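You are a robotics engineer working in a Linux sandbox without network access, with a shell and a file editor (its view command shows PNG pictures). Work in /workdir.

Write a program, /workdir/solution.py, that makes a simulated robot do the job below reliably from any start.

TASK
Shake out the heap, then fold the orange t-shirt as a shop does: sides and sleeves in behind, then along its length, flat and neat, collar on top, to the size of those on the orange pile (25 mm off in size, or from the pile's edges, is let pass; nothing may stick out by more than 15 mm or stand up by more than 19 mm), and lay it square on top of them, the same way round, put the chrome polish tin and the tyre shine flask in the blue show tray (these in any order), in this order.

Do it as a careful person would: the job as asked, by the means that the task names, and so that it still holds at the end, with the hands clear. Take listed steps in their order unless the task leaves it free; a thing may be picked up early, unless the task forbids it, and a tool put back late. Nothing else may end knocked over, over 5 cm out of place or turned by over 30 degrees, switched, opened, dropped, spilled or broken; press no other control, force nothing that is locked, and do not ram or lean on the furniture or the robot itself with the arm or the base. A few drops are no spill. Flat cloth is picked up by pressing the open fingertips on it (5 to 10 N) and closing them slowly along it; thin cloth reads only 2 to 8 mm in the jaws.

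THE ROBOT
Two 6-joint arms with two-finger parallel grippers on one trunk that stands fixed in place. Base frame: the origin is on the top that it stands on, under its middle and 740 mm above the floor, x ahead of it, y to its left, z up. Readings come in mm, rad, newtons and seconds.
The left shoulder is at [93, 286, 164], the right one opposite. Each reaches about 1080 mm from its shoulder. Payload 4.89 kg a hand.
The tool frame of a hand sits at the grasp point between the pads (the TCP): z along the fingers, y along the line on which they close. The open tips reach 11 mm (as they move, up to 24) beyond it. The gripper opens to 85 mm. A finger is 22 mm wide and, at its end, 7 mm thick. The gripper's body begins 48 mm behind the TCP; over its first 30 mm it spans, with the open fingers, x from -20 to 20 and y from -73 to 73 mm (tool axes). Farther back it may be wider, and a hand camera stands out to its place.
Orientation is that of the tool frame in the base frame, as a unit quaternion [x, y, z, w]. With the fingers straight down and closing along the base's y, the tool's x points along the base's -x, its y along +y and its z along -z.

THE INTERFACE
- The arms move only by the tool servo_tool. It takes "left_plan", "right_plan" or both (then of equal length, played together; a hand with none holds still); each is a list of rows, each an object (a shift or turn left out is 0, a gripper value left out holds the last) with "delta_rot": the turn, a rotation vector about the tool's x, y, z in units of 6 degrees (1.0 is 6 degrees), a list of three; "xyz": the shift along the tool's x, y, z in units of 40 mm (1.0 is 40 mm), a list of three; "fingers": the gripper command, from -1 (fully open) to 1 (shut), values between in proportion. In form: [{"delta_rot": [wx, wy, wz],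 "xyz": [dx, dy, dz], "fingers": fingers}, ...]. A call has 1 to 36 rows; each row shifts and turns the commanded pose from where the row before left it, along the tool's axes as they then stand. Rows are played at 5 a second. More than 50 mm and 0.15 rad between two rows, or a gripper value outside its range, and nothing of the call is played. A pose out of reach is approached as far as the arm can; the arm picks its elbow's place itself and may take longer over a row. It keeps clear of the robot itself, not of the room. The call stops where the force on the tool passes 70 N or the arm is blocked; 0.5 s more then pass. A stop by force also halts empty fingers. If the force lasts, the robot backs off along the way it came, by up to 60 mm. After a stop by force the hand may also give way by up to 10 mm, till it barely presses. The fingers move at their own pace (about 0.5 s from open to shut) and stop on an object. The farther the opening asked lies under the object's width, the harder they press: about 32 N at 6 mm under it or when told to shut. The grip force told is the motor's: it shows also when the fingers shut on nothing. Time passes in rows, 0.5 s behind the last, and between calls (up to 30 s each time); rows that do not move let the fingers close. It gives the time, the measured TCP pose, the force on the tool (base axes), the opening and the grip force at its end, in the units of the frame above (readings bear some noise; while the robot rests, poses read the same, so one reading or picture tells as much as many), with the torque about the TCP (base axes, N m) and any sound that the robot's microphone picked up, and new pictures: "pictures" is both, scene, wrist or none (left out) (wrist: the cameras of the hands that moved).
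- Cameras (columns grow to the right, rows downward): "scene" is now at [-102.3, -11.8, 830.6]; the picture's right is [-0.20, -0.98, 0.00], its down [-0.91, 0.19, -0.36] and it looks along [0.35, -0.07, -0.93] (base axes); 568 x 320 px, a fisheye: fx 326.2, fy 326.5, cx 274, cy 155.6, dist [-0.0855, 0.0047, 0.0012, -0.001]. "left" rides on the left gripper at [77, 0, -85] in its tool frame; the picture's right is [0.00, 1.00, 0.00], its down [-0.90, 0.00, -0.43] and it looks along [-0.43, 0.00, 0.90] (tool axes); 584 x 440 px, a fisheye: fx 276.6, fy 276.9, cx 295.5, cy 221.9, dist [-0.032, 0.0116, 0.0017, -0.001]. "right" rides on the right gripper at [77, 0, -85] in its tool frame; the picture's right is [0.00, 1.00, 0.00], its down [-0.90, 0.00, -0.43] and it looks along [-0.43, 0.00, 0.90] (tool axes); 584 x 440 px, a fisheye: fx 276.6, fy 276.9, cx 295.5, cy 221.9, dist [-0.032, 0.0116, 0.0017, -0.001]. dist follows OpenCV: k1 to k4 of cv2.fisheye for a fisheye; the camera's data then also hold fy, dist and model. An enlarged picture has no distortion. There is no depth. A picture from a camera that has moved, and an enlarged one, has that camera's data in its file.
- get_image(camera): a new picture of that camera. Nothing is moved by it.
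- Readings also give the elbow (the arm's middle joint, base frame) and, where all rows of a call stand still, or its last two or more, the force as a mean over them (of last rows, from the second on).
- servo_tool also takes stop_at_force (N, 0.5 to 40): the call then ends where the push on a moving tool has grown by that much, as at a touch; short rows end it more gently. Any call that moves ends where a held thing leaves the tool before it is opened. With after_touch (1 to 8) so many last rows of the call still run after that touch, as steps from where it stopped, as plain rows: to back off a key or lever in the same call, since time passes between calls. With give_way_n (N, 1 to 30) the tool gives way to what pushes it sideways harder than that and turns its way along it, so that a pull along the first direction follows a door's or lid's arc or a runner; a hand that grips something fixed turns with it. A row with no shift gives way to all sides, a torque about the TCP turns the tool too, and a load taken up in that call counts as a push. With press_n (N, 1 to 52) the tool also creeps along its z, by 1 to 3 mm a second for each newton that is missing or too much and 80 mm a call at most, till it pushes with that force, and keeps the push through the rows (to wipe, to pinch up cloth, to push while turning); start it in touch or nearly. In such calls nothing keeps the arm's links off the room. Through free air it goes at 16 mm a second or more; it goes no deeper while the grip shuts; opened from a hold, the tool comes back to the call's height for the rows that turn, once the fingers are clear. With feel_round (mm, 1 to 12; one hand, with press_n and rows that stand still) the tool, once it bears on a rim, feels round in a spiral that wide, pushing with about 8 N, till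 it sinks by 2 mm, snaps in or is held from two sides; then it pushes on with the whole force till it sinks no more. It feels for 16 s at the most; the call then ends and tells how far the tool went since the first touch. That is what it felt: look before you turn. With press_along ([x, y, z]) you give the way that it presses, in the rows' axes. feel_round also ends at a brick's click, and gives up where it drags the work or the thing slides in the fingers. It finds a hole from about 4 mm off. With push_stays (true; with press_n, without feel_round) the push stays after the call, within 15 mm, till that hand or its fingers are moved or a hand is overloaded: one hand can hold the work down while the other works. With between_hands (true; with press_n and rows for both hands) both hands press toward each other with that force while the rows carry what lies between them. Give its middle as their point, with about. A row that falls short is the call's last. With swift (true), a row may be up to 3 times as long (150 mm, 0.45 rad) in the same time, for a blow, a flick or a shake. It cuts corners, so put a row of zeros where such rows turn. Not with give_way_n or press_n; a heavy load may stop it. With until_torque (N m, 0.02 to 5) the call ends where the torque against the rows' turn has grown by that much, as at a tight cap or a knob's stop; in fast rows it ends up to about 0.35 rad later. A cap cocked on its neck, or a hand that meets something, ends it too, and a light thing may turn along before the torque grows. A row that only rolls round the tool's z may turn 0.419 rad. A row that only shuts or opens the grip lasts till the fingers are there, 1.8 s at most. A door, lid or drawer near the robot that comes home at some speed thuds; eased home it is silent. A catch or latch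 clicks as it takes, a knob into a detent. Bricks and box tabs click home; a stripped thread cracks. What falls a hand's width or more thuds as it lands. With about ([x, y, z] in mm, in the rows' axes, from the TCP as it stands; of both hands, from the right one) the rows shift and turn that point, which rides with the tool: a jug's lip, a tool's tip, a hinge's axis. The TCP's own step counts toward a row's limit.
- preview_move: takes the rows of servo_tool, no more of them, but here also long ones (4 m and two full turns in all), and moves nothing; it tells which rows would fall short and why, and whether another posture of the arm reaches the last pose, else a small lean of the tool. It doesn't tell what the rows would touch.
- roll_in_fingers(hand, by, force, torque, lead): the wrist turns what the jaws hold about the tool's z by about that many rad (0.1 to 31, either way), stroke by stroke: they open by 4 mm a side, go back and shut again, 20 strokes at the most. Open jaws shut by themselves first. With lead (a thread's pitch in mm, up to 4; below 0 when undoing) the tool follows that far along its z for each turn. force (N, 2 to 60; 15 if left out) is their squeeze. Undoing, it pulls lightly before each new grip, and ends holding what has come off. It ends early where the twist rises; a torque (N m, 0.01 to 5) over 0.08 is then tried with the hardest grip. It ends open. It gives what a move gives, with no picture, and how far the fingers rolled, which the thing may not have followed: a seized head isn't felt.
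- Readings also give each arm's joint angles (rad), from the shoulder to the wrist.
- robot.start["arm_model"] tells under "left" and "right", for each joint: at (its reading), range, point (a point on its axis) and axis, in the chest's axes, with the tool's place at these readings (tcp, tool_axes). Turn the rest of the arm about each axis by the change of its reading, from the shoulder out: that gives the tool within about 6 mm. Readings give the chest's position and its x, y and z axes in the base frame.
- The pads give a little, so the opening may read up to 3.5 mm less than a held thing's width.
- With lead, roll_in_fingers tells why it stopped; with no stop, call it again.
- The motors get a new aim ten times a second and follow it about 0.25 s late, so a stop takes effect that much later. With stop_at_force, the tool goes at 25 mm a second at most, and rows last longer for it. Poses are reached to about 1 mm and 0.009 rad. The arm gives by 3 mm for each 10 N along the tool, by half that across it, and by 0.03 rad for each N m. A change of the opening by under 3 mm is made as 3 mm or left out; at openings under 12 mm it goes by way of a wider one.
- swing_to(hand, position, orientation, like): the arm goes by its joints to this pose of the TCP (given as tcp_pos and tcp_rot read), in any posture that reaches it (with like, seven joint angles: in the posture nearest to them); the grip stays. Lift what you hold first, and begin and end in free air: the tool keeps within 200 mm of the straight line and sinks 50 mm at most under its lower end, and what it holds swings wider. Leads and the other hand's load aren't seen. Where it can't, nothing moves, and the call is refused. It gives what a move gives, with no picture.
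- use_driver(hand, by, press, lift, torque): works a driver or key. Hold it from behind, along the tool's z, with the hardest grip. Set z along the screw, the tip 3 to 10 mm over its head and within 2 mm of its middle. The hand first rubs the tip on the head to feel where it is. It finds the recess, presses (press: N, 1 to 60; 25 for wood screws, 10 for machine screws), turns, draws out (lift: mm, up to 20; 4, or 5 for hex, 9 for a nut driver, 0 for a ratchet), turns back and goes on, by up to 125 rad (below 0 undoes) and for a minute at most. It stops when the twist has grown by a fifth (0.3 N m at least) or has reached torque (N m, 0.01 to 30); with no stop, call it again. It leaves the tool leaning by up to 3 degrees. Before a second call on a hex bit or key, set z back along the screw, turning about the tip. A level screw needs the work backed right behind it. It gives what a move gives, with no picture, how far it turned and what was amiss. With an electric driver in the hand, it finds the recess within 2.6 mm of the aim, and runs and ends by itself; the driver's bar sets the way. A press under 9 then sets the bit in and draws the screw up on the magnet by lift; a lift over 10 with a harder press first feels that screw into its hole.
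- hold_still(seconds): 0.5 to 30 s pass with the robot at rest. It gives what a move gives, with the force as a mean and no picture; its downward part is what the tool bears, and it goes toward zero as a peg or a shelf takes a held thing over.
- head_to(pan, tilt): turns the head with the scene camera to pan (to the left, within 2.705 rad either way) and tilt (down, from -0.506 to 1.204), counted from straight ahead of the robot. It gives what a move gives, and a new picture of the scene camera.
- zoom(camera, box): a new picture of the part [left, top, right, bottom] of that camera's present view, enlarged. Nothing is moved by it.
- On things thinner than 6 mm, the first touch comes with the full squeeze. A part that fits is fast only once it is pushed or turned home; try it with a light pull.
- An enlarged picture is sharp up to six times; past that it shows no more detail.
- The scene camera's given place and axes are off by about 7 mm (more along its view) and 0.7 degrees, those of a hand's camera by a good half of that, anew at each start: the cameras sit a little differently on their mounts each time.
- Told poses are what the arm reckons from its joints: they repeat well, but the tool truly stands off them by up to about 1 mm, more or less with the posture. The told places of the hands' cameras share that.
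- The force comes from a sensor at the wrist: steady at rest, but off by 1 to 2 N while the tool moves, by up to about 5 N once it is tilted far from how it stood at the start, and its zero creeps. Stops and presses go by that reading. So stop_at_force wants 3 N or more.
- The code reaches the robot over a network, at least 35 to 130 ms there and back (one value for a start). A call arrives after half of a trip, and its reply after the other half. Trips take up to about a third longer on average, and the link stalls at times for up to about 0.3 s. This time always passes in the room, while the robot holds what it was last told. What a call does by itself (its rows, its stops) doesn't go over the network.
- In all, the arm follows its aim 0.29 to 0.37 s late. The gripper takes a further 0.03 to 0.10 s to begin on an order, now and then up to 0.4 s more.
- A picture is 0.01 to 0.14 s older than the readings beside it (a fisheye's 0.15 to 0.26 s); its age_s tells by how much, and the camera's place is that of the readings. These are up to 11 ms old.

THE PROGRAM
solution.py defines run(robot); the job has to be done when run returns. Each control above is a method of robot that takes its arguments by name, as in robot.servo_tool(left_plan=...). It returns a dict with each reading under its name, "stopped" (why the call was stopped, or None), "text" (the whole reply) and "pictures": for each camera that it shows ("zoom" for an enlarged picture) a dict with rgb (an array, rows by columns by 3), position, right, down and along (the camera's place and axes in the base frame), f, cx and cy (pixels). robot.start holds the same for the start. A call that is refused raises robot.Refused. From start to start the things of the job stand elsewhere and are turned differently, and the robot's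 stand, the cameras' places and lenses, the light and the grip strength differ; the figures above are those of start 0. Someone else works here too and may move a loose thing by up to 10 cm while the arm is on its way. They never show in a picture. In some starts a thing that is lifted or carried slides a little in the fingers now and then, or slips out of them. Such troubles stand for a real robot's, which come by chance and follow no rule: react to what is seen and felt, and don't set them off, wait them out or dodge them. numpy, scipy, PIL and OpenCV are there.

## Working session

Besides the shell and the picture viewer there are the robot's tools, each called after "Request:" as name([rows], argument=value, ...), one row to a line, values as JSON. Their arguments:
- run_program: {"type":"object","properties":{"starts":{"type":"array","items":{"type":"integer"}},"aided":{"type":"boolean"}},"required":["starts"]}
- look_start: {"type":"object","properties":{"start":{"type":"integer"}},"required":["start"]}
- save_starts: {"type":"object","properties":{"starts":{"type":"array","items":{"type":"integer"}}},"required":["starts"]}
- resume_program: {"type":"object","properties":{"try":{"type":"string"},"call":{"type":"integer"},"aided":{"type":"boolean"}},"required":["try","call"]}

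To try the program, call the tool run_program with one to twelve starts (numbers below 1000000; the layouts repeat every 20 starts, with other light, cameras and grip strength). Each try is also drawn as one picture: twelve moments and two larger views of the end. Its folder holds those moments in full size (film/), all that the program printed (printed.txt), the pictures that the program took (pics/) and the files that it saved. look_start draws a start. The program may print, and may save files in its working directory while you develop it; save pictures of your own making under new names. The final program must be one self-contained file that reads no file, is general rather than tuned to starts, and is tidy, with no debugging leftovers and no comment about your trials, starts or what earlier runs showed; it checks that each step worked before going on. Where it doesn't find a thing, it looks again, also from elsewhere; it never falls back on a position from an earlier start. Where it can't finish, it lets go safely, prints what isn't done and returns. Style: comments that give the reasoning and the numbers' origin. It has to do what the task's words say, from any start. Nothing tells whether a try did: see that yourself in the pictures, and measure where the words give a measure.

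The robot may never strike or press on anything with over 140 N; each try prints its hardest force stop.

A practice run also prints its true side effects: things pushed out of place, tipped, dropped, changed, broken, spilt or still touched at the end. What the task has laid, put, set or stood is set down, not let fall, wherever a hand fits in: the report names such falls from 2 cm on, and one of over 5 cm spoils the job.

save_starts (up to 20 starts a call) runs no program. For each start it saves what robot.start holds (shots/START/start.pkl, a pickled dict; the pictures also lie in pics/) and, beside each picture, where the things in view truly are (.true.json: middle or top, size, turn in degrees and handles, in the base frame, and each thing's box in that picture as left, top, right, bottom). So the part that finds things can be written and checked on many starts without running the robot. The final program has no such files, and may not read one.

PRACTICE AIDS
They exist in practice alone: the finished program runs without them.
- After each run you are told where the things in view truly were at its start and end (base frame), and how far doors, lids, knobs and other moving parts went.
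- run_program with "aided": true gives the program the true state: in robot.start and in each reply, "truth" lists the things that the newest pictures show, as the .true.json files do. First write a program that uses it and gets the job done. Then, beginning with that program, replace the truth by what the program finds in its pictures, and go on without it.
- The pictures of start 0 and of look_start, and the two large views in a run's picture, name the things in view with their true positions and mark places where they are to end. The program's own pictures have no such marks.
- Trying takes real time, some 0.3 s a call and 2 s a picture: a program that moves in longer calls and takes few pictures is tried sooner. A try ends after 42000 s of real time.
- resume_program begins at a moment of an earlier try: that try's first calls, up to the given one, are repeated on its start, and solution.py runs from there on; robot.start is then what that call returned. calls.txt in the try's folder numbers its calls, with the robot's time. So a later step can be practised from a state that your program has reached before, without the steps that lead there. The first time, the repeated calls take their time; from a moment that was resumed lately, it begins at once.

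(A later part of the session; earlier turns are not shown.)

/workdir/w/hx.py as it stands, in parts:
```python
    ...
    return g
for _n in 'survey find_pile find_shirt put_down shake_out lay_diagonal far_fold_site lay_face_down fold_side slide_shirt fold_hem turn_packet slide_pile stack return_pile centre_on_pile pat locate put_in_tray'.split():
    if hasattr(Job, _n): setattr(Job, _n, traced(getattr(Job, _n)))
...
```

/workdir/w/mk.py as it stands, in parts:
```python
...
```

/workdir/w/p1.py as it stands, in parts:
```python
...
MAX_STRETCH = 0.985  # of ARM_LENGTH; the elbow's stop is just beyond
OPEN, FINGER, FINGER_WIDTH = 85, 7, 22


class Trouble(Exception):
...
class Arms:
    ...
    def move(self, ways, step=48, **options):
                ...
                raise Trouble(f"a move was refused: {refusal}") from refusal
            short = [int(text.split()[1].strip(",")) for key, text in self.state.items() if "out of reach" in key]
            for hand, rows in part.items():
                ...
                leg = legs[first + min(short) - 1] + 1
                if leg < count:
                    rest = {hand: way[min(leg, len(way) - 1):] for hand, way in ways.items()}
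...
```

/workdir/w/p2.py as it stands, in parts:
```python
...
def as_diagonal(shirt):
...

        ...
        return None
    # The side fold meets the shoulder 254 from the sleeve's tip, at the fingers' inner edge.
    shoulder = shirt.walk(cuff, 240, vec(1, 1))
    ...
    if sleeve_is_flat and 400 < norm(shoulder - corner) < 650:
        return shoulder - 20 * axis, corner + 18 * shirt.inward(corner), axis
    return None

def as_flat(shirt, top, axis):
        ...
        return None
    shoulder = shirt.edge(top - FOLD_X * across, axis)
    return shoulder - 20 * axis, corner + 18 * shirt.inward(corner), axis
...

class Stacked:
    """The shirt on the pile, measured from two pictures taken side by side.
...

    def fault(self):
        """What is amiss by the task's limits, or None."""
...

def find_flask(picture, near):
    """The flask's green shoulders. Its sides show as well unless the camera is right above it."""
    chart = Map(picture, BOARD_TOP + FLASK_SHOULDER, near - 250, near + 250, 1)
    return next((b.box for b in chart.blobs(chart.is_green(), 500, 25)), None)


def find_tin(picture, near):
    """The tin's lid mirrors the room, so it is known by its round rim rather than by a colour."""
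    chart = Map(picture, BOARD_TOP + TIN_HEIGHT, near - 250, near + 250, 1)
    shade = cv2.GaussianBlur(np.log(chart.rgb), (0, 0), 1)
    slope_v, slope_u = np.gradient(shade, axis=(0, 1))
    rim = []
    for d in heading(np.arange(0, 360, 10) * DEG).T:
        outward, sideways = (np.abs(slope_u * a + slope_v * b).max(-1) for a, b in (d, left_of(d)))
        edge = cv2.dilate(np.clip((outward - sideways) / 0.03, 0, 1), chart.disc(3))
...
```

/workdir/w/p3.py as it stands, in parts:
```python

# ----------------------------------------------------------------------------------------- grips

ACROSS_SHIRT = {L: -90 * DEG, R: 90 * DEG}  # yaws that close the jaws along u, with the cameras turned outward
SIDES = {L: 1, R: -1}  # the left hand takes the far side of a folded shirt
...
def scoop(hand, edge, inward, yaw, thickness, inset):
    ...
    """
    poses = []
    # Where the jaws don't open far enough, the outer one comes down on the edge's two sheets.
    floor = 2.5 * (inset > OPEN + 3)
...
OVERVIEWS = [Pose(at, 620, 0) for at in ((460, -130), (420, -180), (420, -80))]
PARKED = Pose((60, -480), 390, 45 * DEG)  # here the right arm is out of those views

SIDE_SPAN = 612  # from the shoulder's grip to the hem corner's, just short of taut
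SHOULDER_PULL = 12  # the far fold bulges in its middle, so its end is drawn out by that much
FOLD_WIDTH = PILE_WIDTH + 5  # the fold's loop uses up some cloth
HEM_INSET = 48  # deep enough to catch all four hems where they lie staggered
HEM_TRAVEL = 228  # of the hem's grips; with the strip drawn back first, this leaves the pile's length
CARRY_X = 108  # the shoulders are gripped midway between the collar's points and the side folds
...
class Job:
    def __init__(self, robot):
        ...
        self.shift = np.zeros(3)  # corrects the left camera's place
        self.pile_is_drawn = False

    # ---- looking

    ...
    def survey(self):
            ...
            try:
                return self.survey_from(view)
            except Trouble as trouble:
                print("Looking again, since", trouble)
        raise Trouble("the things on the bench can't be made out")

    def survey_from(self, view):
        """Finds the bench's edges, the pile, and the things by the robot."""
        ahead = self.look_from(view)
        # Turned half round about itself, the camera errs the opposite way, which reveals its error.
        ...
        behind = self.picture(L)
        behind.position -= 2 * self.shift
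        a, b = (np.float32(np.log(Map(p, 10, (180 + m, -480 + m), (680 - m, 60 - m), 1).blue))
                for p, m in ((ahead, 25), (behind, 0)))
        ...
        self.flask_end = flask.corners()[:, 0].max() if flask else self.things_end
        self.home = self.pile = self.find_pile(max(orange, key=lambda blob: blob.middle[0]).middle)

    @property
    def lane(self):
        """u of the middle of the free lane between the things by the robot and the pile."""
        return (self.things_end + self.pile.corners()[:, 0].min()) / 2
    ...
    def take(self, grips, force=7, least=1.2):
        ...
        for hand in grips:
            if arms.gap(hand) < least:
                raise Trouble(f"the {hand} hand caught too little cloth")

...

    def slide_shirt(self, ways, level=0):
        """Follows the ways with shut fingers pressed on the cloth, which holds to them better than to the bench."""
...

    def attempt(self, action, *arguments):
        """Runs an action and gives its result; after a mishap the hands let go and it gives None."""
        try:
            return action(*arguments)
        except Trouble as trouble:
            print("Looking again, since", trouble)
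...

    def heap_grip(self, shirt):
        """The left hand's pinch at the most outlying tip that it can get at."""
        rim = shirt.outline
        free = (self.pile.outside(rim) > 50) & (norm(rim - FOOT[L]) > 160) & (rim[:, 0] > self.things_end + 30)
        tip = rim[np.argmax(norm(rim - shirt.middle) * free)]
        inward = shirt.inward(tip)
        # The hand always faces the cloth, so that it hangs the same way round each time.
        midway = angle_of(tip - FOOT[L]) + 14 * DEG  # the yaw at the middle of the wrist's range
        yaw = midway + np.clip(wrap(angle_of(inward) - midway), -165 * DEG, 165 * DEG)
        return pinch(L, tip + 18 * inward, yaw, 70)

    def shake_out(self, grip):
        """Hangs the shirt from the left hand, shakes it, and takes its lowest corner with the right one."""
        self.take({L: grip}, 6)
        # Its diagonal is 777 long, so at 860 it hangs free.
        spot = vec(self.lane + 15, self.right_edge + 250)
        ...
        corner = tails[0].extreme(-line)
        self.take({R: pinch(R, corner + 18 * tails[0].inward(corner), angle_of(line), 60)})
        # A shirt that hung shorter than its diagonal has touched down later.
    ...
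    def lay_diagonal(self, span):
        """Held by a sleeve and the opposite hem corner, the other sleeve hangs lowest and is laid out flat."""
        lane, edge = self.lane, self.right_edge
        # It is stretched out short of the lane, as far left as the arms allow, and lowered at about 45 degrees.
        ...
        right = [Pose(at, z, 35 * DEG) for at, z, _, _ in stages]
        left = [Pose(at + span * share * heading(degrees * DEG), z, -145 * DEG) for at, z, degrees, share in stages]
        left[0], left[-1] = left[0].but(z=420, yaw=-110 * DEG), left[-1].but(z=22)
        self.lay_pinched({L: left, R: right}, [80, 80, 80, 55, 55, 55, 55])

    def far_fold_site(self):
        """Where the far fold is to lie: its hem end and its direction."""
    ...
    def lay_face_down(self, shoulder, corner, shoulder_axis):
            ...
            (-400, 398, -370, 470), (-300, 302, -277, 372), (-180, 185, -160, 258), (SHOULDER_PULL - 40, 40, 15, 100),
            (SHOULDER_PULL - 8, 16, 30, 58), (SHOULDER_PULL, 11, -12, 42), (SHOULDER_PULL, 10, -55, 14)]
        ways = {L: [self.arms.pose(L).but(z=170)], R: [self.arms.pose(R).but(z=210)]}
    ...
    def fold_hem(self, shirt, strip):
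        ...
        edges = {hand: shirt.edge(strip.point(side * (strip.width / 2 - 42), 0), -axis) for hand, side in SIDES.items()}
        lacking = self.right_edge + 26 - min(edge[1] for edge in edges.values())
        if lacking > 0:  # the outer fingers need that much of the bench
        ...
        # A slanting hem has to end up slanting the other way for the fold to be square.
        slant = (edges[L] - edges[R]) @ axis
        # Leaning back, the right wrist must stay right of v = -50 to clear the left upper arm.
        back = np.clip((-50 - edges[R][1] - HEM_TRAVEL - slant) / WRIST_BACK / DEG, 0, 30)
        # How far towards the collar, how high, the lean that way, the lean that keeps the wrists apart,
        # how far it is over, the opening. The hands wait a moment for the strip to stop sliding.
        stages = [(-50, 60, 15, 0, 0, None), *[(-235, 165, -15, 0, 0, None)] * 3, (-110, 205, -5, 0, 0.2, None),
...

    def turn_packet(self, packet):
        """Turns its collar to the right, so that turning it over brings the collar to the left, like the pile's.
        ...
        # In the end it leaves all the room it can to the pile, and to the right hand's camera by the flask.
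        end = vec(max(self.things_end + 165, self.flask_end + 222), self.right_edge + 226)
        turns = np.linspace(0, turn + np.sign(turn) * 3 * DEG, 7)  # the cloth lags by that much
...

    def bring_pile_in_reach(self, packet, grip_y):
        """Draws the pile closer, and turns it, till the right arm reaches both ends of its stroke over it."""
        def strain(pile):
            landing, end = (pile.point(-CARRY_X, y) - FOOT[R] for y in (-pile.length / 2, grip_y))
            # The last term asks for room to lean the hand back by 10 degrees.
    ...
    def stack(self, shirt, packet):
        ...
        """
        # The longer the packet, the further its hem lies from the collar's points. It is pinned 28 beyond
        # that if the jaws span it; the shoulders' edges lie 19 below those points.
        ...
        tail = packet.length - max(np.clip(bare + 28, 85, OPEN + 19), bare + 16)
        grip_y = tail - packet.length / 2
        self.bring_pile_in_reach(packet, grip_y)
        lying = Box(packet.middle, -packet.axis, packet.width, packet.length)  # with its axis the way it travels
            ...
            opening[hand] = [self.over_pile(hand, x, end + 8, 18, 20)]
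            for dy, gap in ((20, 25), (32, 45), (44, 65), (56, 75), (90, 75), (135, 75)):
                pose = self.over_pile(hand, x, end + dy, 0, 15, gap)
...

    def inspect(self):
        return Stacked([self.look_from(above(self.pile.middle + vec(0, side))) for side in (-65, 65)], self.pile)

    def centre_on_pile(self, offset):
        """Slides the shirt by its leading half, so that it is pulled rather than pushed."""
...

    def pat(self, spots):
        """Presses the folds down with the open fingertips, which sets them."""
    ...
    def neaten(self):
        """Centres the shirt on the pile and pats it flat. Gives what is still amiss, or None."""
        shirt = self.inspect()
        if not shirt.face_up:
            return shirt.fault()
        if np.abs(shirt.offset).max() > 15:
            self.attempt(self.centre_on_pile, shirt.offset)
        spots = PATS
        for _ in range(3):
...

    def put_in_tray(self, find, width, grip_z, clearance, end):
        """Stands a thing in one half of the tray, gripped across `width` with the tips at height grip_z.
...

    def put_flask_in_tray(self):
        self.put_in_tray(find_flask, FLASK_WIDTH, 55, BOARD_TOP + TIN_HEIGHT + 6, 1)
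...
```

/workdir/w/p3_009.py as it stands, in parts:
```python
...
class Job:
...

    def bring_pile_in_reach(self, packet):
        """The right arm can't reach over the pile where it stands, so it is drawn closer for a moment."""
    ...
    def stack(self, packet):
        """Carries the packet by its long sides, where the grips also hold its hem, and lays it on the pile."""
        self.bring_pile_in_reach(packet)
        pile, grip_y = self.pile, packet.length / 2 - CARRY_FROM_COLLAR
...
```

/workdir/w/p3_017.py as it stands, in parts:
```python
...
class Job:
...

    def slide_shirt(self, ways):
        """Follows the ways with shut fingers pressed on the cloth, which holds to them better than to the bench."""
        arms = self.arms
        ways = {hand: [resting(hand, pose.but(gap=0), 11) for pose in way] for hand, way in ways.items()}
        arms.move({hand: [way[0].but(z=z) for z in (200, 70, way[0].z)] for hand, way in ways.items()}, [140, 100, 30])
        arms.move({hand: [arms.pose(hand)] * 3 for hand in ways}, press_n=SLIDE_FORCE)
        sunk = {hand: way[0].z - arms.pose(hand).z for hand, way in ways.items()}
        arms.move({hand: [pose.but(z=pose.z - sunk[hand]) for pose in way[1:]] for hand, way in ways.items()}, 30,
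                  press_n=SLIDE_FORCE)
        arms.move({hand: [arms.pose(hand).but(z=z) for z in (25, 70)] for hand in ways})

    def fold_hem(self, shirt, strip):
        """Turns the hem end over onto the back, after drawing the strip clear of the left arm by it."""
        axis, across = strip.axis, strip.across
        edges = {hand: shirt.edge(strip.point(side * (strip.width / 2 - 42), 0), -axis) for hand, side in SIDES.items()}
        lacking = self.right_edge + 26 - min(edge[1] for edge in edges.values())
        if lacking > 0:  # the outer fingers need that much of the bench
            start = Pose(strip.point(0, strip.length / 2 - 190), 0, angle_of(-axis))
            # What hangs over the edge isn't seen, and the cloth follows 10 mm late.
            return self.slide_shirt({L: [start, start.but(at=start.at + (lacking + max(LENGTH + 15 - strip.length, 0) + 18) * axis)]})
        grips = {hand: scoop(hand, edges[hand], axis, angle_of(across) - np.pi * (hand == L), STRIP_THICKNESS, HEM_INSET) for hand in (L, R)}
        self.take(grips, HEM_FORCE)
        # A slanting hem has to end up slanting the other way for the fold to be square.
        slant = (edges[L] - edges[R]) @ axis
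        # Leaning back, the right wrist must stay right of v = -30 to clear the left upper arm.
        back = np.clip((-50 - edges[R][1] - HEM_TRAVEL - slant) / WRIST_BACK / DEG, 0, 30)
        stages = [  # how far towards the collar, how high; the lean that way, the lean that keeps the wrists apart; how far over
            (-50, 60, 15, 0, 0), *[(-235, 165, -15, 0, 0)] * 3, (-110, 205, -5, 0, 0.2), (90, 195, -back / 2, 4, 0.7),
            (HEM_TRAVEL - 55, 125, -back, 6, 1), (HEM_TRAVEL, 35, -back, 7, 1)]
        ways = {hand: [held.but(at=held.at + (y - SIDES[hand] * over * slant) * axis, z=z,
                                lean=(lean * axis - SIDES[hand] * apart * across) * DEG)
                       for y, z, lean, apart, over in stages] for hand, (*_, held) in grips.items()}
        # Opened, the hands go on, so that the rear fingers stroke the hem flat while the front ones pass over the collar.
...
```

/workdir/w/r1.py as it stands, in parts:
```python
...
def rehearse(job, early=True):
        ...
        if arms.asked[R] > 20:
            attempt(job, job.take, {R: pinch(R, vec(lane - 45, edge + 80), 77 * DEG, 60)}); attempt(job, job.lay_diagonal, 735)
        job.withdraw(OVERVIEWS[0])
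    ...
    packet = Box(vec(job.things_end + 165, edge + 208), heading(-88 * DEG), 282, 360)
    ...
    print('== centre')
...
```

View /workdir/w/t.png

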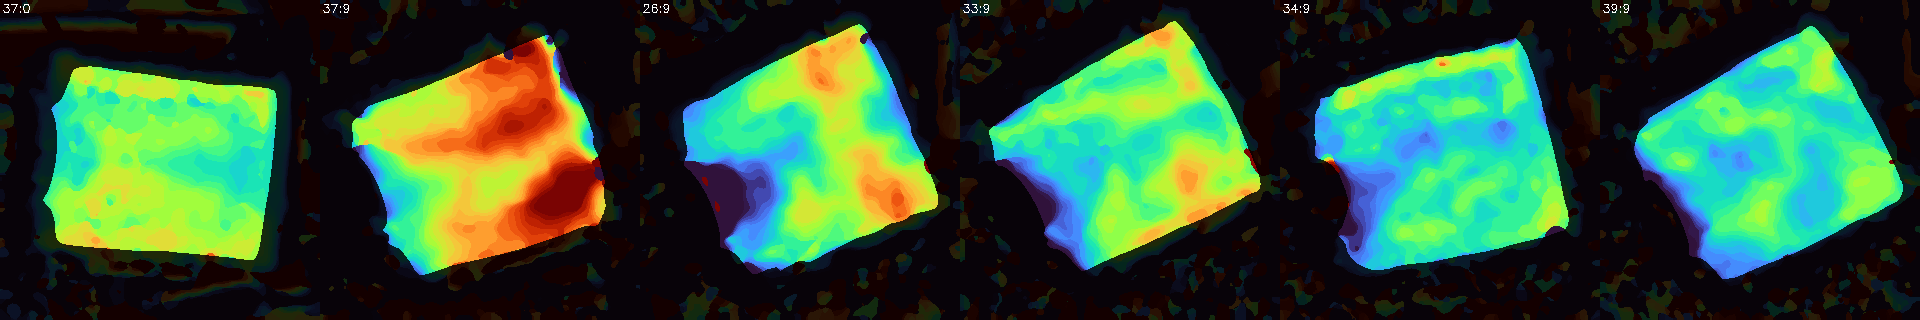

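```bash
cd /workdir && for n in 1 2 3; do cp w/p$n.py w/p${n}_019.py; done && python3 - <<'EOF'
def sub(s,a,b):
    assert s.count(a)==1,(s.count(a),a); return s.replace(a,b)
def between(s,a,b,new):
    i=s.index(a); j=s.index(b,i); return s[:i]+new+s[j:]
s=open('w/p1.py').read()
s=between(s,'            short = [int(text','                if leg < count:','''            stopped = self.state["stopped"]
            short = [int(text.split()[1].strip(",")) for key, text in self.state.items() if "out of reach" in key]
            # Cloth that has bulged between wide open fingers is said to leave them, though it wasn't held.
            brushed = bool(stopped) and "left the tool" in stopped and min(map(self.gap, ways)) > WIDEST_GRIP
            last_row = int(stopped.split()[3]) if brushed else min(short, default=None)
            for hand, rows in part.items():
                for row in rows[:last_row]:
                    self.asked[hand] = (1 - row["fingers"]) * OPEN / 2 if "fingers" in row else self.asked[hand]
            if stopped and not brushed:
                self.asked.update({hand: self.gap(hand) for hand in ways})
                if "stop_at_force" in options:
                    return
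                raise Trouble("a move was stopped: " + stopped)
            if last_row:
                # A row that falls short ends the call too. A waypoint may be skipped, the goal may not.
                leg = legs[first + last_row - 1] + (not brushed)
''')
s=sub(s,"OPEN, FINGER, FINGER_WIDTH = 85, 7, 22\n","OPEN, FINGER, FINGER_WIDTH = 85, 7, 22\nWIDEST_GRIP = 53  # the tin's\n")
open('w/p1.py','w').write(s)

s=open('w/p2.py').read()
s=between(s,"    # The side fold meets the shoulder 254","        return shoulder - 20 * axis, corner",'''    shoulder = shirt.walk(cuff, 250, vec(1, 1))  # that far from the sleeve's tip the side fold is to begin
    top_edge = unit(shoulder - cuff)
    axis = heading(angle_of(top_edge) + 56 * DEG)  # that edge slopes by 34 degrees
    # A flat sleeve has a straight top edge, and its cuff at right angles to that.
    bulge = (shirt.edge((cuff + shoulder) / 2, left_of(top_edge)) - cuff) @ left_of(top_edge)
    skew = unit(shirt.walk(cuff, 90, right_of(top_edge)) - cuff) @ top_edge
    sleeve_is_flat = abs(angle_of(top_edge)) < 40 * DEG and abs(bulge - 5) < 17 and abs(skew) < 0.45
    if sleeve_is_flat and 400 < norm(shoulder - corner) < 650:
''')
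s=sub(s,"shoulder = shirt.edge(top - FOLD_X * across, axis)","shoulder = shirt.edge(top - (FOLD_X - 8) * across, axis)  # the fold's loop adds 8")
s=between(s,"class Stacked:","    def fault(self):",'''class Relief:
    """The height of the cloth around a point, over the pile's top, from two pictures taken side by side.

    Redrawn on the level at which a spot truly lies, both pictures show the same weave there.
    """

    def __init__(self, pictures, middle):
        def charts(height):
            return [Map(picture, PILE_TOP + height, middle - 280, middle + 280, 2) for picture in pictures]

        def likeness(height):
            shades = (np.log(chart.rgb.sum(-1)) for chart in charts(height))
            a, b = (shade - cv2.GaussianBlur(shade, (0, 0), 4) for shade in shades)
            ab, aa, bb = (cv2.GaussianBlur(product, (0, 0), 3) for product in (a * b, a * a, b * b))
            return cv2.GaussianBlur(ab / np.sqrt(aa * bb + 1e-12), (0, 0), 5)

        levels = np.arange(-30, 80, 2)
        self.heights = levels[np.argmax([likeness(height) for height in levels], 0)]
        self.map, other = charts(16)  # about the height at which a folded shirt's edges bulge furthest
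        cloth = self.map.blobs(self.map.is_orange() & other.is_orange(), 5e4)
        if not cloth:
            raise Trouble("the pile is not in view")
        self.cloth = cloth[0].mask
        # By the outline the two pictures see different things, so heights don't count there.
        self.inner = cv2.erode(np.uint8(self.cloth), self.map.disc(45)) > 0


class Stacked:
    """The shirt on the pile, in the pile's axes. It has the pile's colour, so it is told by its height."""

    def __init__(self, relief, pile):
        def in_pile_axes(points):
            return (points - pile.middle) @ np.transpose([pile.across, pile.axis])

        heights, inner = relief.heights, relief.inner
        raised = relief.map.blobs(relief.cloth & (heights > 6), 2e4)
        if not raised:
            raise Trouble("the shirt is neither on the bench nor on the pile")
        self.face_up = raised[0].print_middle() is not None
        # The outermost 1 % of it is 6 to 8 wide, and 24 at the collar, whose points are too thin to show.
        self.low, self.high = np.percentile(in_pile_axes(raised[0].points), [1, 99], axis=0) + [[-6, -8], [6, 24]]
        self.top = np.percentile(heights[inner], 99.5)
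        smooth = cv2.GaussianBlur(1.0 * heights * inner, (0, 0), 6)
        self.hump = in_pile_axes(relief.map.places[inner][np.argmax(smooth[inner])])

''')
s=between(s,"def find_flask(","def find_tin(",'''def find_flask(picture, near):
    """The flask's green body; only from right above does a standing one show just its shoulders.

    The axis of one that has toppled points to its black cap.
    """
    chart = Map(picture, BOARD_TOP + FLASK_SHOULDER, near - 250, near + 250, 1)
    for box in (blob.box for blob in chart.blobs(chart.is_green(), 500, 25)):
        dark = [np.sum(chart.rgb[norm(chart.places - box.point(0, end * box.length / 2)) < 14].max(-1) < 0.4)
                for end in (1, -1)]
        return Box(box.middle, box.axis if dark[0] >= dark[1] else -box.axis, box.width, box.length)
    return None


''')
open('w/p2.py','w').write(s)

s=open('w/p3.py').read()
s=between(s,"    poses = []\n    # Where the jaws don't open","\n\n# -------------",'''    def pose(inner, gap, rise):
        # Leaning further, the wrist would come down to the height of the flask.
        lean = min(np.arcsin(rise / (gap + FINGER)), 27 * DEG)
        at = edge + inward * (inner - (gap + FINGER) / 2 * np.cos(lean))
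        return resting(hand, Pose(at, 0, yaw, lean * inward, gap), -1.5)

    # Where the jaws don't open that far, the outer finger sets out alone, with the inner one lifted over the cloth.
    reaching = [pose(inner, OPEN, 42) for inner in (66, inset - 10)] if inset > 76 else []
    closing = [pose(inset, gap, thickness) for gap in np.linspace(min(inset + 14, OPEN), thickness, 5)]
    return reaching + closing + [closing[-1].but(gap=0)]
''')
s=sub(s,"HEM_TRAVEL = 228 ","HEM_TRAVEL = 222 ")
s=sub(s,"""        self.home = self.pile = self.find_pile(max(orange, key=lambda blob: blob.middle[0]).middle)
""","""        self.home = self.pile = self.find_pile(max(orange, key=lambda blob: blob.middle[0]).middle)

    def relief(self):
        return Relief([self.look_from(above(self.pile.middle + vec(0, side))) for side in (-65, 65)], self.pile.middle)
""")
s=sub(s,"""            try:
                return self.survey_from(view)
""","""            try:
                self.survey_from(view)
                # The pile's wavy top averages 4 under its full height. That reveals the error in the
                # camera's height, which would scale all it sees by up to 3 %.
                relief = self.relief()
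                self.shift[2] -= np.median(relief.heights[relief.inner]) + 4
                return self.survey_from(view)
""")
s=sub(s,"        behind.position -= 2 * self.shift\n","        behind.position[:2] -= 2 * self.shift[:2]\n")
s=sub(s,"""            if arms.gap(hand) < least:
                raise Trouble(f"the {hand} hand caught too little cloth")""","""            if not least <= arms.gap(hand) < 20:
                raise Trouble(f"the {hand} hand has no proper hold of the cloth")""")
s=between(s,"    def slide_shirt(","    def attempt(",'''    def slide_shirt(self, ways):
        """Follows the ways with shut fingers pressed on the cloth, which holds to them better than to the bench."""
        arms = self.arms
        ways = {hand: [resting(hand, pose.but(gap=0), 11) for pose in way] for hand, way in ways.items()}
        arms.move({hand: [way[0].but(z=z) for z in (200, 70, way[0].z)] for hand, way in ways.items()}, [140, 100, 30])
        arms.move({hand: [arms.pose(hand)] * 3 for hand in ways}, press_n=8)
        sunk = {hand: way[0].z - arms.pose(hand).z for hand, way in ways.items()}
        arms.move({hand: [pose.but(z=pose.z - sunk[hand]) for pose in way[1:]] for hand, way in ways.items()},
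                  30, press_n=8)
        arms.move({hand: [arms.pose(hand).but(z=z) for z in (25, 70)] for hand in ways})

    def put_down(self):
        """After a mishap: lays whatever cloth is still held into the lane, and opens both hands."""
        arms = self.arms
        now = {hand: arms.pose(hand) for hand in (L, R)}
        held = {hand: pose for hand, pose in now.items() if arms.asked[hand] < 20 and arms.gap(hand) > 1.2}
        if any(pose.z > 60 for pose in held.values()):
            # Both hands shift alike, so that they don't pull against each other; a free one makes way.
            middle = np.mean([pose.at for pose in held.values()], 0)
            shift = vec(self.lane, self.right_edge + 400 + 150 * sum(SIDES[hand] for hand in held)) - middle
            ways = {hand: [now[hand].but(z=max(now[hand].z, 300)), away] for hand, away in ((L, ASIDE), (R, PARKED))}
            for hand, pose in held.items():
                # Cloth that hangs among the things by the robot is lifted clear of them.
                top = 780 if middle[0] < self.things_end else max(pose.z, 300)
                ways[hand] = [pose.but(z=top)] * 2 + [pose.but(at=pose.at + shift, z=z) for z in (top, 45)]
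            try:
                arms.move(ways, 80)
            except Trouble as trouble:
                print("Letting go here, since", trouble)
        arms.move({hand: [arms.pose(hand).but(gap=max(arms.gap(hand), 60))] * 2 for hand in (L, R)})

''')
s=sub(s,"# here the right arm is out of those views\n","# here the right arm is out of those views\nASIDE = Pose((760, 280), 450, -60 * DEG)  # and here the left one is out of the right one's way\n")
s=between(s,"    def heap_grip(","        inward = shirt.inward(tip)",'''    def heap_grip(self, shirt):
        """The left hand's pinch at the most outlying tip that it can get at."""
        rim = shirt.outline
        free = (self.pile.outside(rim) > 50) & (norm(rim - FOOT[L]) > 160) & (rim[:, 0] > self.things_end + 30)
        merit = norm(rim - shirt.middle)
        # Taken by the same diagonal again, a twisted shirt stays twisted, so the corner that was laid out
        # to the left is preferred. Each fourth time it isn't, so that the attempts don't run in circles.
        if self.lies_diagonally and self.shakes % 4:
            merit = rim[:, 1] - self.right_edge
        tip = rim[np.argmax(merit * free)]
''')
s=sub(s,"        self.take({L: grip}, 6)\n","        self.shakes += 1\n        self.take({L: grip}, 6)\n")
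s=sub(s,"        self.pile_is_drawn = False\n\n    # ---- looking","        self.pile_is_drawn = self.lies_diagonally = False\n        self.shakes = 0\n\n    # ---- looking")
s=between(s,"        self.take({R: pinch(R, corner + 18","        lane, edge = self.lane",'''        # A corner that has touched down late hung higher than the diagonal is long. Stretched, the cloth
        # would be torn from the fingers; it is laid down instead, to be hung from that corner next.
        if (corner - foot) @ line > 40:
            raise Trouble("the shirt didn't hang from a corner")
        self.take({R: pinch(R, corner + 18 * tails[0].inward(corner), angle_of(line), 60)})
        self.lay_diagonal()

    def lay_diagonal(self):
        """Held by a sleeve and the opposite hem corner, the other sleeve hangs lowest and is laid out flat."""
''')
s=sub(s,"left = [Pose(at + span * share * heading(degrees * DEG), z, -145 * DEG) for at, z, degrees, share in stages]","left = [Pose(at + DIAGONAL_SPAN * share * heading(degrees * DEG), z, -145 * DEG)\n                for at, z, degrees, share in stages]")
s=sub(s,"[80, 80, 80, 55, 55, 55, 55])\n","[80, 80, 80, 55, 55, 55, 55])\n        self.lies_diagonally = True\n")
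s=sub(s,"SIDE_SPAN = 612  # from the shoulder's grip to the hem corner's, just short of taut\n","# Between the grips on a sleeve and the opposite hem corner, and on a shoulder and the corner below, just short of taut.\nDIAGONAL_SPAN, SIDE_SPAN = 735, 615\n")
s=sub(s,"(SHOULDER_PULL, 11, -12, 42), (SHOULDER_PULL, 10, -55, 14)]","(SHOULDER_PULL, 11, -16, 44), (SHOULDER_PULL, 10, -65, 14)]")
s=sub(s,"self.right_edge + 26 - min(","self.right_edge + 30 - min(")
s=sub(s,"""        slant = (edges[L] - edges[R]) @ axis
""","""        slant = (edges[L] - edges[R]) @ axis
        # Where a corner sticks out past the hem, the grips are that much shallower and have further to go.
        sticks_out = (strip.point(0, strip.length / 2) - (edges[L] + edges[R]) / 2) @ axis - LENGTH - 14
        travel = HEM_TRAVEL + 1.5 * np.clip(sticks_out, -10, 10)
""")
i=s.index("        # Leaning back, the right wrist must stay"); j=s.index("    def turn_packet")
s=s[:i]+s[i:j].replace("HEM_TRAVEL","travel")+s[j:]
s=sub(s,"self.right_edge + 226)","self.right_edge + 238)")
s=between(s,"        # The longer the packet, the further its hem","        grip_y = tail",'''        # The longer the packet, the further its hem lies from the collar's points. The outermost layer ends
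        # up to 25 shorter still, and has to be pinned too.
        depth = 2 * packet.length - LENGTH + 42
        tail = packet.length - depth
''')
s=sub(s,"(90, 75), (135, 75))","(90, 75), (depth + 40, 75))")
s=between(s,"    def inspect(self):","    def pat(",'''    def inspect(self):
        return Stacked(self.relief(), self.pile)

''')
s=sub(s,'''"""Centres the shirt on the pile and pats it flat.''','''"""Pats the shirt flat on the pile.''')
s=sub(s,"""        shirt = self.inspect()
        if not shirt.face_up:
            return shirt.fault()
        if np.abs(shirt.offset).max() > 15:
            self.attempt(self.centre_on_pile, shirt.offset)
""","")
s=sub(s,"        action(*arguments)\n        return action == self.stack","        self.lies_diagonally = False\n        action(*arguments)\n        return action == self.stack")
s=between(s,"    def put_in_tray(","    def put_flask_in_tray",'''    def carry(self, grip, goal, width, high):
        """Grips a rigid thing across `width`, takes it over the goal with the tips at `high`, and sets it down.

        Gives the place at which it was let go.
        """
        arms = self.arms
        arms.move({R: [grip.but(z=z, gap=OPEN) for z in (170, BOARD_TOP + FLASK_HEIGHT + 10)]})
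        arms.move({R: [grip]}, 20, stop_at_force=5)
        if not arms.state["stopped"]:
            arms.move({R: [grip.but(gap=gap) for gap in (width + 10, width + 2, width - 5, width - 5)]})
        if abs(arms.gap(R) - width) < 4.5 and arms.state[R + "_gripper_force"] > 8:
            try:
                arms.move({R: [grip.but(z=high), goal.but(z=high)]}, 30)
            except Trouble as trouble:
                print("Looking again, since", trouble)
            # Wherever the hand has got to, what it holds is set down by touch rather than let fall.
            arms.move({R: [arms.pose(R).but(z=goal.z - 12)]}, 8, stop_at_force=4)
        arms.move({R: [arms.pose(R).but(gap=max(width + 20, arms.gap(R)))] * 3})
        return arms.pose(R).at

    def stand_up(self, flask):
        """Lays a toppled flask across the arm's way in the lane, where the wrist has room, and turns it upright."""
        # It lies lower than it is looked for, and so seems a quarter smaller.
        width = min((FLASK_WIDTH, FLASK_DEPTH), key=lambda side: abs(0.77 * side - flask.width))
        spot, to_foot = vec(self.things_end + 130, self.right_edge + 180), vec(0, -1 if flask.axis[1] > 0 else 1)
        yaw, turn = wrap(angle_of(flask.axis), np.pi), wrap(angle_of(to_foot) - angle_of(-flask.axis))
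        if norm(flask.middle - spot) > 30 or abs(turn) > 5 * DEG:
            return self.carry(Pose(flask.middle, BOARD_TOP + 4, yaw), Pose(spot, 14, yaw + turn), width, 75)
        grip = Pose(flask.middle - 5 * to_foot, 55 - width, angle_of(to_foot), 45 * DEG * to_foot)
        return self.carry(grip, grip.but(z=FLASK_SHOULDER / 2 + 5, lean=-grip.lean), width, 75)

    def put_in_tray(self, find, width, grip_z, clearance, end):
        """Stands a thing in one half of the tray, gripped across `width` with the tips at height grip_z.

        It is carried with its foot at the height `clearance`, no higher than it must, in case it slips.
        """
        near = self.board.middle
        for _ in range(8):
            tray = self.tray = self.locate(find_tray, self.tray.middle, 260)
            thing = self.locate(find, near, 170)
            if find is find_flask and thing.length > FLASK_WIDTH + 12:
                near = self.stand_up(thing)
                continue
            if tray.outside(thing.middle) < -width / 2:
                return
            # In the tray the jaws close across it, and the camera stands out away from the flask.
            yaw = grip_yaw = angle_of(tray.axis)
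            if find is find_flask:
                grip_yaw = wrap(angle_of(thing.across), np.pi)
                yaw = grip_yaw + wrap(yaw - grip_yaw, np.pi)
            near = self.carry(Pose(thing.middle, grip_z, grip_yaw), Pose(tray.point(0, 38 * end), grip_z, yaw),
                              width, grip_z - BOARD_TOP + clearance)
        raise Trouble("it could not be stood in the tray")

''')
open('w/p3.py','w').write(s)

s=open('w/r2.py').read()
s=s.replace(" centre_on_pile pat'"," pat stand_up'")
s=between(s,"_stacked = Stacked","@around('inspect')",'''_relief = Relief.__init__
def _re(self, pictures, middle):
    SNAP[0] += 1; pickle.dump([vars(p) for p in pictures], open('st_%02d_stack.pkl' % SNAP[0], 'wb')); _relief(self, pictures, middle)
Relief.__init__ = _re
_stacked = Stacked.__init__
def _st(self, relief, pile):
    _stacked(self, relief, pile)
    print('@@ seen', SNAP[0], self.face_up, self.low, self.high, 'size', self.high - self.low, 'top', self.top, 'med', np.median(relief.heights[relief.inner]), 'hump', self.hump, self.fault())
Stacked.__init__ = _st
''')
s=between(s,"    if FORCE_OFFSET:","    if FORCE_REDO:","")
s=s.replace("robot.head_to(pan=0.48, tilt=0.76); _run(robot);","robot.head_to(pan=0.48, tilt=0.76); globals().get('MAIN', _run)(robot);")
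open('w/r2.py','w').write(s)
s=open('w/r1.py').read()
s=between(s,"    print('== centre')","    print('== pat')","").replace("job.lay_diagonal, 735","job.lay_diagonal").replace("edge + 208), heading(-88 * DEG), 282, 360","edge + 220), heading(-88 * DEG), 282, 376")
open('w/r1.py','w').write(s)
EOF
awk 'length>120{print FILENAME": "FNR}' w/p1.py w/p2.py w/p3.py; grep -h "^shift" runs/019_*/log.txt | cut -c1-100 | uniq
python3 w/dry.py 1 0 3 17 18 7; grep -E "START|IKFAIL|JUMP|CLOSE|TROUBLE|== (stack|centre|pat|shake|fold|turn|lay)" /tmp/dry/log.txt | cut -c1-100 | awk '/^==/{l=$2;next} {print l": "$0}' | uniq | head -50
python3 - <<'EOF'
import glob,re,numpy as np
for d in sorted(glob.glob('/workdir/runs/019_*')):
    L=open(d+'/log.txt').read().split('\n')
    for i,l in enumerate(L):
        if l.startswith('== fold_hem') and 'slide' not in L[i+1]:
            g=[x for x in L[i:i+9] if 'servo' in x][1]; gv=np.mean([float(x.split()[1]) for x in re.findall(r'[LR] \[(.*?)\]',g)])-9.6
            m=re.findall(r'Box\(\[(.*?)\] \S+ \d+x(\d+)',l)[-1]; print(d[-2:],'%.0f'%(float(m[0].split()[1])+int(m[1])/2-gv),end='; ')
EOF
```

```text
shift [-8.5 -2.5  0. ] edges -444.0 366.0 things_end 260 lane 483 flask_end 122 Box([849.4  21.4] 0.
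shift [1.5 5.5 0. ] edges -505.5 328.5 things_end 270 lane 505 flask_end 197 Box([921.7   5.8] 13.5d
shift [1.5 5.5 0. ] edges -505.5 328.5 things_end 270 lane 500 flask_end 197 Box([921.7   5.8] 13.5d
shift [7.5 0.5 0. ] edges -499.5 325.5 things_end 276 lane 505 flask_end 231 Box([905.6 -15.4] -9.7d
shift [7.5 0.5 0. ] edges -499.5 325.5 things_end 276 lane 502 flask_end 231 Box([905.6 -15.4] -9.7d
shift [-0.5  2.   0. ] edges -402.0 426.0 things_end 333 lane 564 flask_end 248 Box([942.2  70. ] -1
shift [0.5 0.  0. ] edges -498.0 315.0 things_end 315 lane 555 flask_end 295 Box([948.  -26.1] 3.5de
shift [6.5 9.  0. ] edges -499.5 322.5 things_end 294 lane 520 flask_end 218 Box([896.    3.2] 2.3de
shift [6.5 9.  0. ] edges -499.5 322.5 things_end 294 lane 522 flask_end 218 Box([896.    3.2] 2.3de
: START 1
stack:    CLOSE 71 upper w1 row 32 of 36
stack:    CLOSE 75 upper w1 row 0 of 11
shake_out: !!! TROUBLE g no picture
shake_out: START 0
shake_out: !!! TROUBLE g no picture
shake_out: START 3
lay_face_down:    JUMP left 3 [ 0.3  0.1 -0.2 -0.1  0.   0.7]
lay_face_down:    JUMP left 4 [ 0.3  0.1 -0.2 -0.1  0.   0.7]
stack:    IKFAIL right 8 [623. 241.  99.] [1.  1.5 0.3 2.7 0.7 0.2]
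stack:    IKFAIL right 9 [623. 241. 121.] [1.  1.5 0.3 2.7 0.7 0.2]
stack:    IKFAIL right 10 [623. 241. 144.] [1.  1.5 0.3 2.7 0.7 0.2]
pat:    IKFAIL right 0 [624. 244. 194.] [1.  1.5 0.3 2.7 0.7 0.2]
shake_out: !!! TROUBLE g no picture
shake_out: START 17
stack:    CLOSE 75 upper w1 row 33 of 36
shake_out: !!! TROUBLE g no picture
shake_out: START 18
stack:    CLOSE 74 upper w1 row 31 of 36
shake_out: !!! TROUBLE g no picture
shake_out: START 7
stack:    CLOSE 67 upper w1 row 31 of 36
stack:    CLOSE 72 upper w1 row 0 of 10
shake_out: !!! TROUBLE g no picture
40 672; 41 686; 41 683; 42 672; 42 675; 43 681; 47 672; 48 683; 48 668; 
```

```bash
cd /workdir && cat > w/ed.py <<'EOF'
def sub(s,a,b):
    assert s.count(a)==1,(s.count(a),a); return s.replace(a,b)
def between(s,a,b,new):
    i=s.index(a); j=s.index(b,i); return s[:i]+new+s[j:]
EOF
cat > w/dr.sh <<'EOF'
cd /workdir; awk 'length>120{print FILENAME": "FNR}' w/p1.py w/p2.py w/p3.py
python3 w/dry.py 1 0 3 17 18 7; grep -E "START|IKFAIL|JUMP|CLOSE|TROUBLE|== (stack|centre|pat|shake|fold|turn|lay|put|stand)" /tmp/dry/log.txt | grep -v "no picture" | cut -c1-100 | awk '/^==/{l=$2;next} {print l": "$0}' | uniq | head -50
EOF
python3 - <<'EOF'
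exec(open('/workdir/w/ed.py').read())
s=open('w/p3.py').read()
s=sub(s,"self.right_edge + 30 - min(","self.right_edge + 34 - min(")
s=sub(s,"(depth + 40, 75)","(depth + 25, 75)")
s=sub(s,"def bring_pile_in_reach(self, packet, grip_y):","def bring_pile_in_reach(self, packet):")
s=sub(s,"for y in (-pile.length / 2, grip_y))","for y in (-pile.length / 2, pile.length / 4))")
s=sub(s,"self.bring_pile_in_reach(packet, grip_y)","self.bring_pile_in_reach(packet)")
open('w/p3.py','w').write(s)
s=open('w/r1.py').read()
s=sub(s,"    arms.gap = real_gap","""    for lost in (L, R):
        job.withdraw(OVERVIEWS[0]); hang = vec(max(lane - 420, 115), min(edge + 418, -62))
        arms.move({L: [Pose(hang + 735 * heading(20 * DEG), 520, -145 * DEG, gap=0)]}, 100); arms.move({R: [Pose(hang, 520, 35 * DEG, gap=0)]}, 100)
        arms.asked[lost] = 30; job.put_down(); job.withdraw(OVERVIEWS[0])
    for a in range(0, 360, 60):
        arms.gap = lambda h: 44; arms.robot.r.st['right_gripper_force'] = 20
        job.stand_up(Box(vec(170, -400), heading(a * DEG), 33, 64))
    for a in (90, 270): job.stand_up(Box(vec(job.things_end + 130, edge + 180), heading(a * DEG), 33, 64))
    arms.gap = real_gap""")
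open('w/r1.py','w').write(s)
s=open('w/hx.py').read().replace("centre_on_pile pat locate","pat stand_up locate"); open('w/hx.py','w').write(s)
EOF
bash w/dr.sh
```

```text
: START 1
stand_up: START 0
stand_up: START 3
lay_face_down:    JUMP left 3 [ 0.3  0.1 -0.2 -0.1  0.   0.7]
lay_face_down:    JUMP left 4 [ 0.3  0.1 -0.2 -0.1  0.   0.7]
stack:    CLOSE 74 upper w1 row 32 of 36
shake_out:    JUMP left 2 [ 0.3  0.1 -0.1 -0.   0.   0.7]
stand_up: START 17
stand_up: START 18
stand_up: START 7
stack:    CLOSE 68 upper w1 row 31 of 36
stack:    CLOSE 74 upper w1 row 0 of 9
```

```bash
cd /workdir && cat > w/v20.py <<'EOF'
VARIANTS = {40: dict(PUSH=0), 41: dict(PUSH=150), 42: dict(PUSH=180), 43: dict(PUSH=120), 47: dict(PUSH=60), 48: dict(PUSH=20)}
def MAIN(robot):
    job = Job(robot); job.survey(); job.withdraw(above(job.pile.middle))
    f = job.locate(find_flask, job.board.middle, 170); d = heading(PUSH * DEG); yaw = wrap(PUSH * DEG, np.pi)
    job.arms.move({R: [Pose(f.middle - 55 * d, z, yaw, gap=0) for z in (170, 88)] + [Pose(f.middle + 40 * d, z, yaw, gap=0) for z in (88, 170)]}, 30)
    snap(robot, 'toppled'); report(job)
    try: job.put_flask_in_tray(); job.put_tin_in_tray()
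    except Trouble as e: NOTES.append(str(e))
    job.put_down(); job.withdraw(OVERVIEWS[0])
@around('locate')
def _(f, self, find, near, z):
    def g(picture, spot):
        r = find(picture, spot); print('   found', show(r))
        if find is find_flask: SNAP[0] += 1; cv2.imwrite('f_%02d.png' % SNAP[0], picture.rgb[:, :, ::-1])
        return r
    return f(self, g, near, z)
EOF
python3 w/mk.py v20 40 41 42 43 47 48 >/dev/null
```

```text
(no output)
```

Request:
run_program(starts=[40,41,42,43,47,48], aided=true)

```text
start 40: the program ran to its end; ended at 164 s after 112 calls; force stops 0; side effects: none; picture: runs/020_start40/film.png
truly, at the start (base frame, mm): orange t-shirt middle [519.0, 262.0, 44.0], its own corners (two of the hem, then the upper outer ends) [[447.0, 323.0, 4.0], [540.0, 268.0, 2.0], [374.0, 230.0, 12.0], [513.0, 353.0, 1.0]], the middle of its top edge [574.0, 162.0, 5.0], 12% lying open; chrome polish tin middle [289.0, -126.0, 28.0], turned -173.0 degrees; meet tray top [196.0, 72.0, 4.0], turned 42.0 degrees; tyre shine flask middle [300.0, -215.0, 62.0], turned -173.0 degrees; polish board middle [295.0, -170.0, 5.0], turned -173.0 degrees
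truly, at the end (base frame, mm): orange t-shirt middle [519.0, 262.0, 44.0], its own corners (two of the hem, then the upper outer ends) [[447.0, 323.0, 4.0], [540.0, 268.0, 2.0], [374.0, 230.0, 12.0], [513.0, 353.0, 1.0]], the middle of its top edge [574.0, 162.0, 5.0], 12% lying open; chrome polish tin middle [293.0, -120.0, 28.0], turned -175.0 degrees; meet tray top [196.0, 72.0, 4.0], turned 42.0 degrees; tyre shine flask middle [295.0, -174.0, 48.0], turned -163.0 degrees; polish board middle [306.0, -166.0, 5.0], turned -171.0 degrees
stand_up stand_up stand_up stand_up stand_up stand_up stand_up stand_up it could not be stood in the tray

start 41: the program ran to its end; ended at 163 s after 105 calls; force stops 0; side effects: none; picture: runs/020_start41/film.png
truly, at the start (base frame, mm): orange t-shirt middle [590.0, 262.0, 44.0], its own corners (two of the hem, then the upper outer ends) [[518.0, 323.0, 4.0], [611.0, 268.0, 2.0], [444.0, 230.0, 12.0], [583.0, 353.0, 1.0]], the middle of its top edge [645.0, 162.0, 5.0], 12% lying open; chrome polish tin middle [396.0, -99.0, 28.0], turned -179.0 degrees; meet tray top [226.0, 59.0, 4.0], turned 45.0 degrees; tyre shine flask middle [397.0, -189.0, 62.0], turned -179.0 degrees; folded orange t-shirt middle [649.0, 654.0, 29.0], turned 59.0 degrees; folded orange t-shirt middle [656.0, 656.0, 10.0], turned 56.0 degrees; polish board middle [396.0, -144.0, 5.0], turned -179.0 degrees; white washing tub middle [964.0, 452.0, 40.0], turned 45.0 degrees
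truly, at the end (base frame, mm): orange t-shirt middle [590.0, 262.0, 44.0], its own corners (two of the hem, then the upper outer ends) [[518.0, 323.0, 4.0], [611.0, 268.0, 2.0], [444.0, 230.0, 12.0], [583.0, 353.0, 1.0]], the middle of its top edge [645.0, 162.0, 5.0], 12% lying open; chrome polish tin middle [254.0, 34.0, 22.0], turned -179.0 degrees; meet tray top [226.0, 59.0, 4.0], turned 45.0 degrees; tyre shine flask middle [198.0, 88.0, 56.0], turned 46.0 degrees; polish board middle [397.0, -144.0, 5.0], turned -179.0 degrees
stand_up stand_up

start 42: the program ran to its end; ended at 221 s after 138 calls; force stops 0; side effects: none; picture: runs/020_start42/film.png
truly, at the start (base frame, mm): orange t-shirt middle [590.0, 262.0, 44.0], its own corners (two of the hem, then the upper outer ends) [[518.0, 323.0, 4.0], [611.0, 268.0, 2.0], [444.0, 230.0, 12.0], [583.0, 353.0, 1.0]], the middle of its top edge [645.0, 162.0, 5.0], 12% lying open; chrome polish tin middle [373.0, -91.0, 28.0], turned -140.0 degrees; meet tray top [221.0, 37.0, 4.0], turned 14.0 degrees; tyre shine flask middle [431.0, -160.0, 62.0], turned -140.0 degrees; polish board middle [402.0, -125.0, 5.0], turned -140.0 degrees; folded orange t-shirt middle [649.0, 627.0, 29.0], turned 35.0 degrees; folded orange t-shirt middle [657.0, 626.0, 10.0], turned 32.0 degrees
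truly, at the end (base frame, mm): orange t-shirt middle [590.0, 262.0, 44.0], its own corners (two of the hem, then the upper outer ends) [[518.0, 323.0, 4.0], [611.0, 268.0, 2.0], [444.0, 230.0, 12.0], [583.0, 353.0, 1.0]], the middle of its top edge [645.0, 162.0, 5.0], 12% lying open; chrome polish tin middle [233.0, 1.0, 22.0], turned -139.0 degrees; meet tray top [221.0, 37.0, 4.0], turned 14.0 degrees; tyre shine flask middle [213.0, 78.0, 56.0], turned 15.0 degrees; polish board middle [403.0, -125.0, 5.0], turned -140.0 degrees
stand_up stand_up stand_up

start 43: the program ran to its end; ended at 171 s after 105 calls; force stops 0; side effects: none; picture: runs/020_start43/film.png
truly, at the start (base frame, mm): orange t-shirt middle [519.0, 333.0, 44.0], its own corners (two of the hem, then the upper outer ends) [[447.0, 393.0, 4.0], [540.0, 338.0, 2.0], [374.0, 301.0, 12.0], [513.0, 424.0, 1.0]], the middle of its top edge [574.0, 233.0, 5.0], 12% lying open; chrome polish tin middle [368.0, 18.0, 28.0], turned 176.0 degrees; meet tray top [174.0, 84.0, 4.0], turned 45.0 degrees; tyre shine flask middle [362.0, -72.0, 62.0], turned 176.0 degrees; polish board middle [365.0, -27.0, 5.0], turned 176.0 degrees; folded orange t-shirt middle [616.0, 715.0, 29.0], turned 44.0 degrees; folded orange t-shirt middle [624.0, 715.0, 10.0], turned 41.0 degrees
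truly, at the end (base frame, mm): orange t-shirt middle [519.0, 333.0, 44.0], its own corners (two of the hem, then the upper outer ends) [[447.0, 393.0, 4.0], [540.0, 338.0, 2.0], [373.0, 300.0, 12.0], [513.0, 424.0, 1.0]], the middle of its top edge [574.0, 233.0, 5.0], 12% lying open; chrome polish tin middle [201.0, 59.0, 22.0], turned 177.0 degrees; meet tray top [174.0, 84.0, 4.0], turned 45.0 degrees; tyre shine flask middle [148.0, 111.0, 56.0], turned 45.0 degrees
stand_up stand_up

start 47: the program ran to its end; ended at 154 s after 105 calls; force stops 0; side effects: none; picture: runs/020_start47/film.png
truly, at the start (base frame, mm): orange t-shirt middle [590.0, 262.0, 44.0], its own corners (two of the hem, then the upper outer ends) [[518.0, 323.0, 4.0], [611.0, 268.0, 2.0], [444.0, 230.0, 12.0], [583.0, 353.0, 1.0]], the middle of its top edge [645.0, 162.0, 5.0], 12% lying open; chrome polish tin middle [394.0, -140.0, 28.0], turned -66.0 degrees; meet tray top [228.0, 49.0, 4.0], turned 27.0 degrees; tyre shine flask middle [476.0, -103.0, 62.0], turned -66.0 degrees; polish board middle [435.0, -121.0, 5.0], turned -66.0 degrees
truly, at the end (base frame, mm): orange t-shirt middle [590.0, 262.0, 44.0], its own corners (two of the hem, then the upper outer ends) [[518.0, 323.0, 4.0], [611.0, 268.0, 2.0], [444.0, 230.0, 12.0], [583.0, 353.0, 1.0]], the middle of its top edge [645.0, 162.0, 5.0], 12% lying open; chrome polish tin middle [243.0, 15.0, 22.0], turned -67.0 degrees; meet tray top [228.0, 49.0, 4.0], turned 27.0 degrees; tyre shine flask middle [209.0, 82.0, 56.0], turned -153.0 degrees; polish board middle [435.0, -121.0, 5.0], turned -66.0 degrees
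stand_up stand_up

start 48: the program ran to its end; ended at 205 s after 139 calls; force stops 0; side effects: none; picture: runs/020_start48/film.png
truly, at the start (base frame, mm): orange t-shirt middle [590.0, 262.0, 44.0], its own corners (two of the hem, then the upper outer ends) [[518.0, 323.0, 4.0], [611.0, 268.0, 2.0], [444.0, 230.0, 12.0], [583.0, 353.0, 1.0]], the middle of its top edge [645.0, 162.0, 5.0], 12% lying open; chrome polish tin middle [383.0, -77.0, 28.0], turned -162.0 degrees; meet tray top [257.0, 59.0, 4.0], turned 40.0 degrees; tyre shine flask middle [410.0, -162.0, 62.0], turned -162.0 degrees; polish board middle [397.0, -119.0, 5.0], turned -162.0 degrees
truly, at the end (base frame, mm): orange t-shirt middle [590.0, 262.0, 44.0], its own corners (two of the hem, then the upper outer ends) [[518.0, 323.0, 4.0], [611.0, 268.0, 2.0], [444.0, 230.0, 12.0], [583.0, 353.0, 1.0]], the middle of its top edge [645.0, 162.0, 5.0], 12% lying open; chrome polish tin middle [278.0, 29.0, 22.0], turned -157.0 degrees; meet tray top [257.0, 59.0, 4.0], turned 40.0 degrees; tyre shine flask middle [232.0, 88.0, 56.0], turned -141.0 degrees; polish board middle [391.0, -113.0, 5.0], turned -161.0 degrees
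stand_up stand_up stand_up stand_up stand_up stand_up
```

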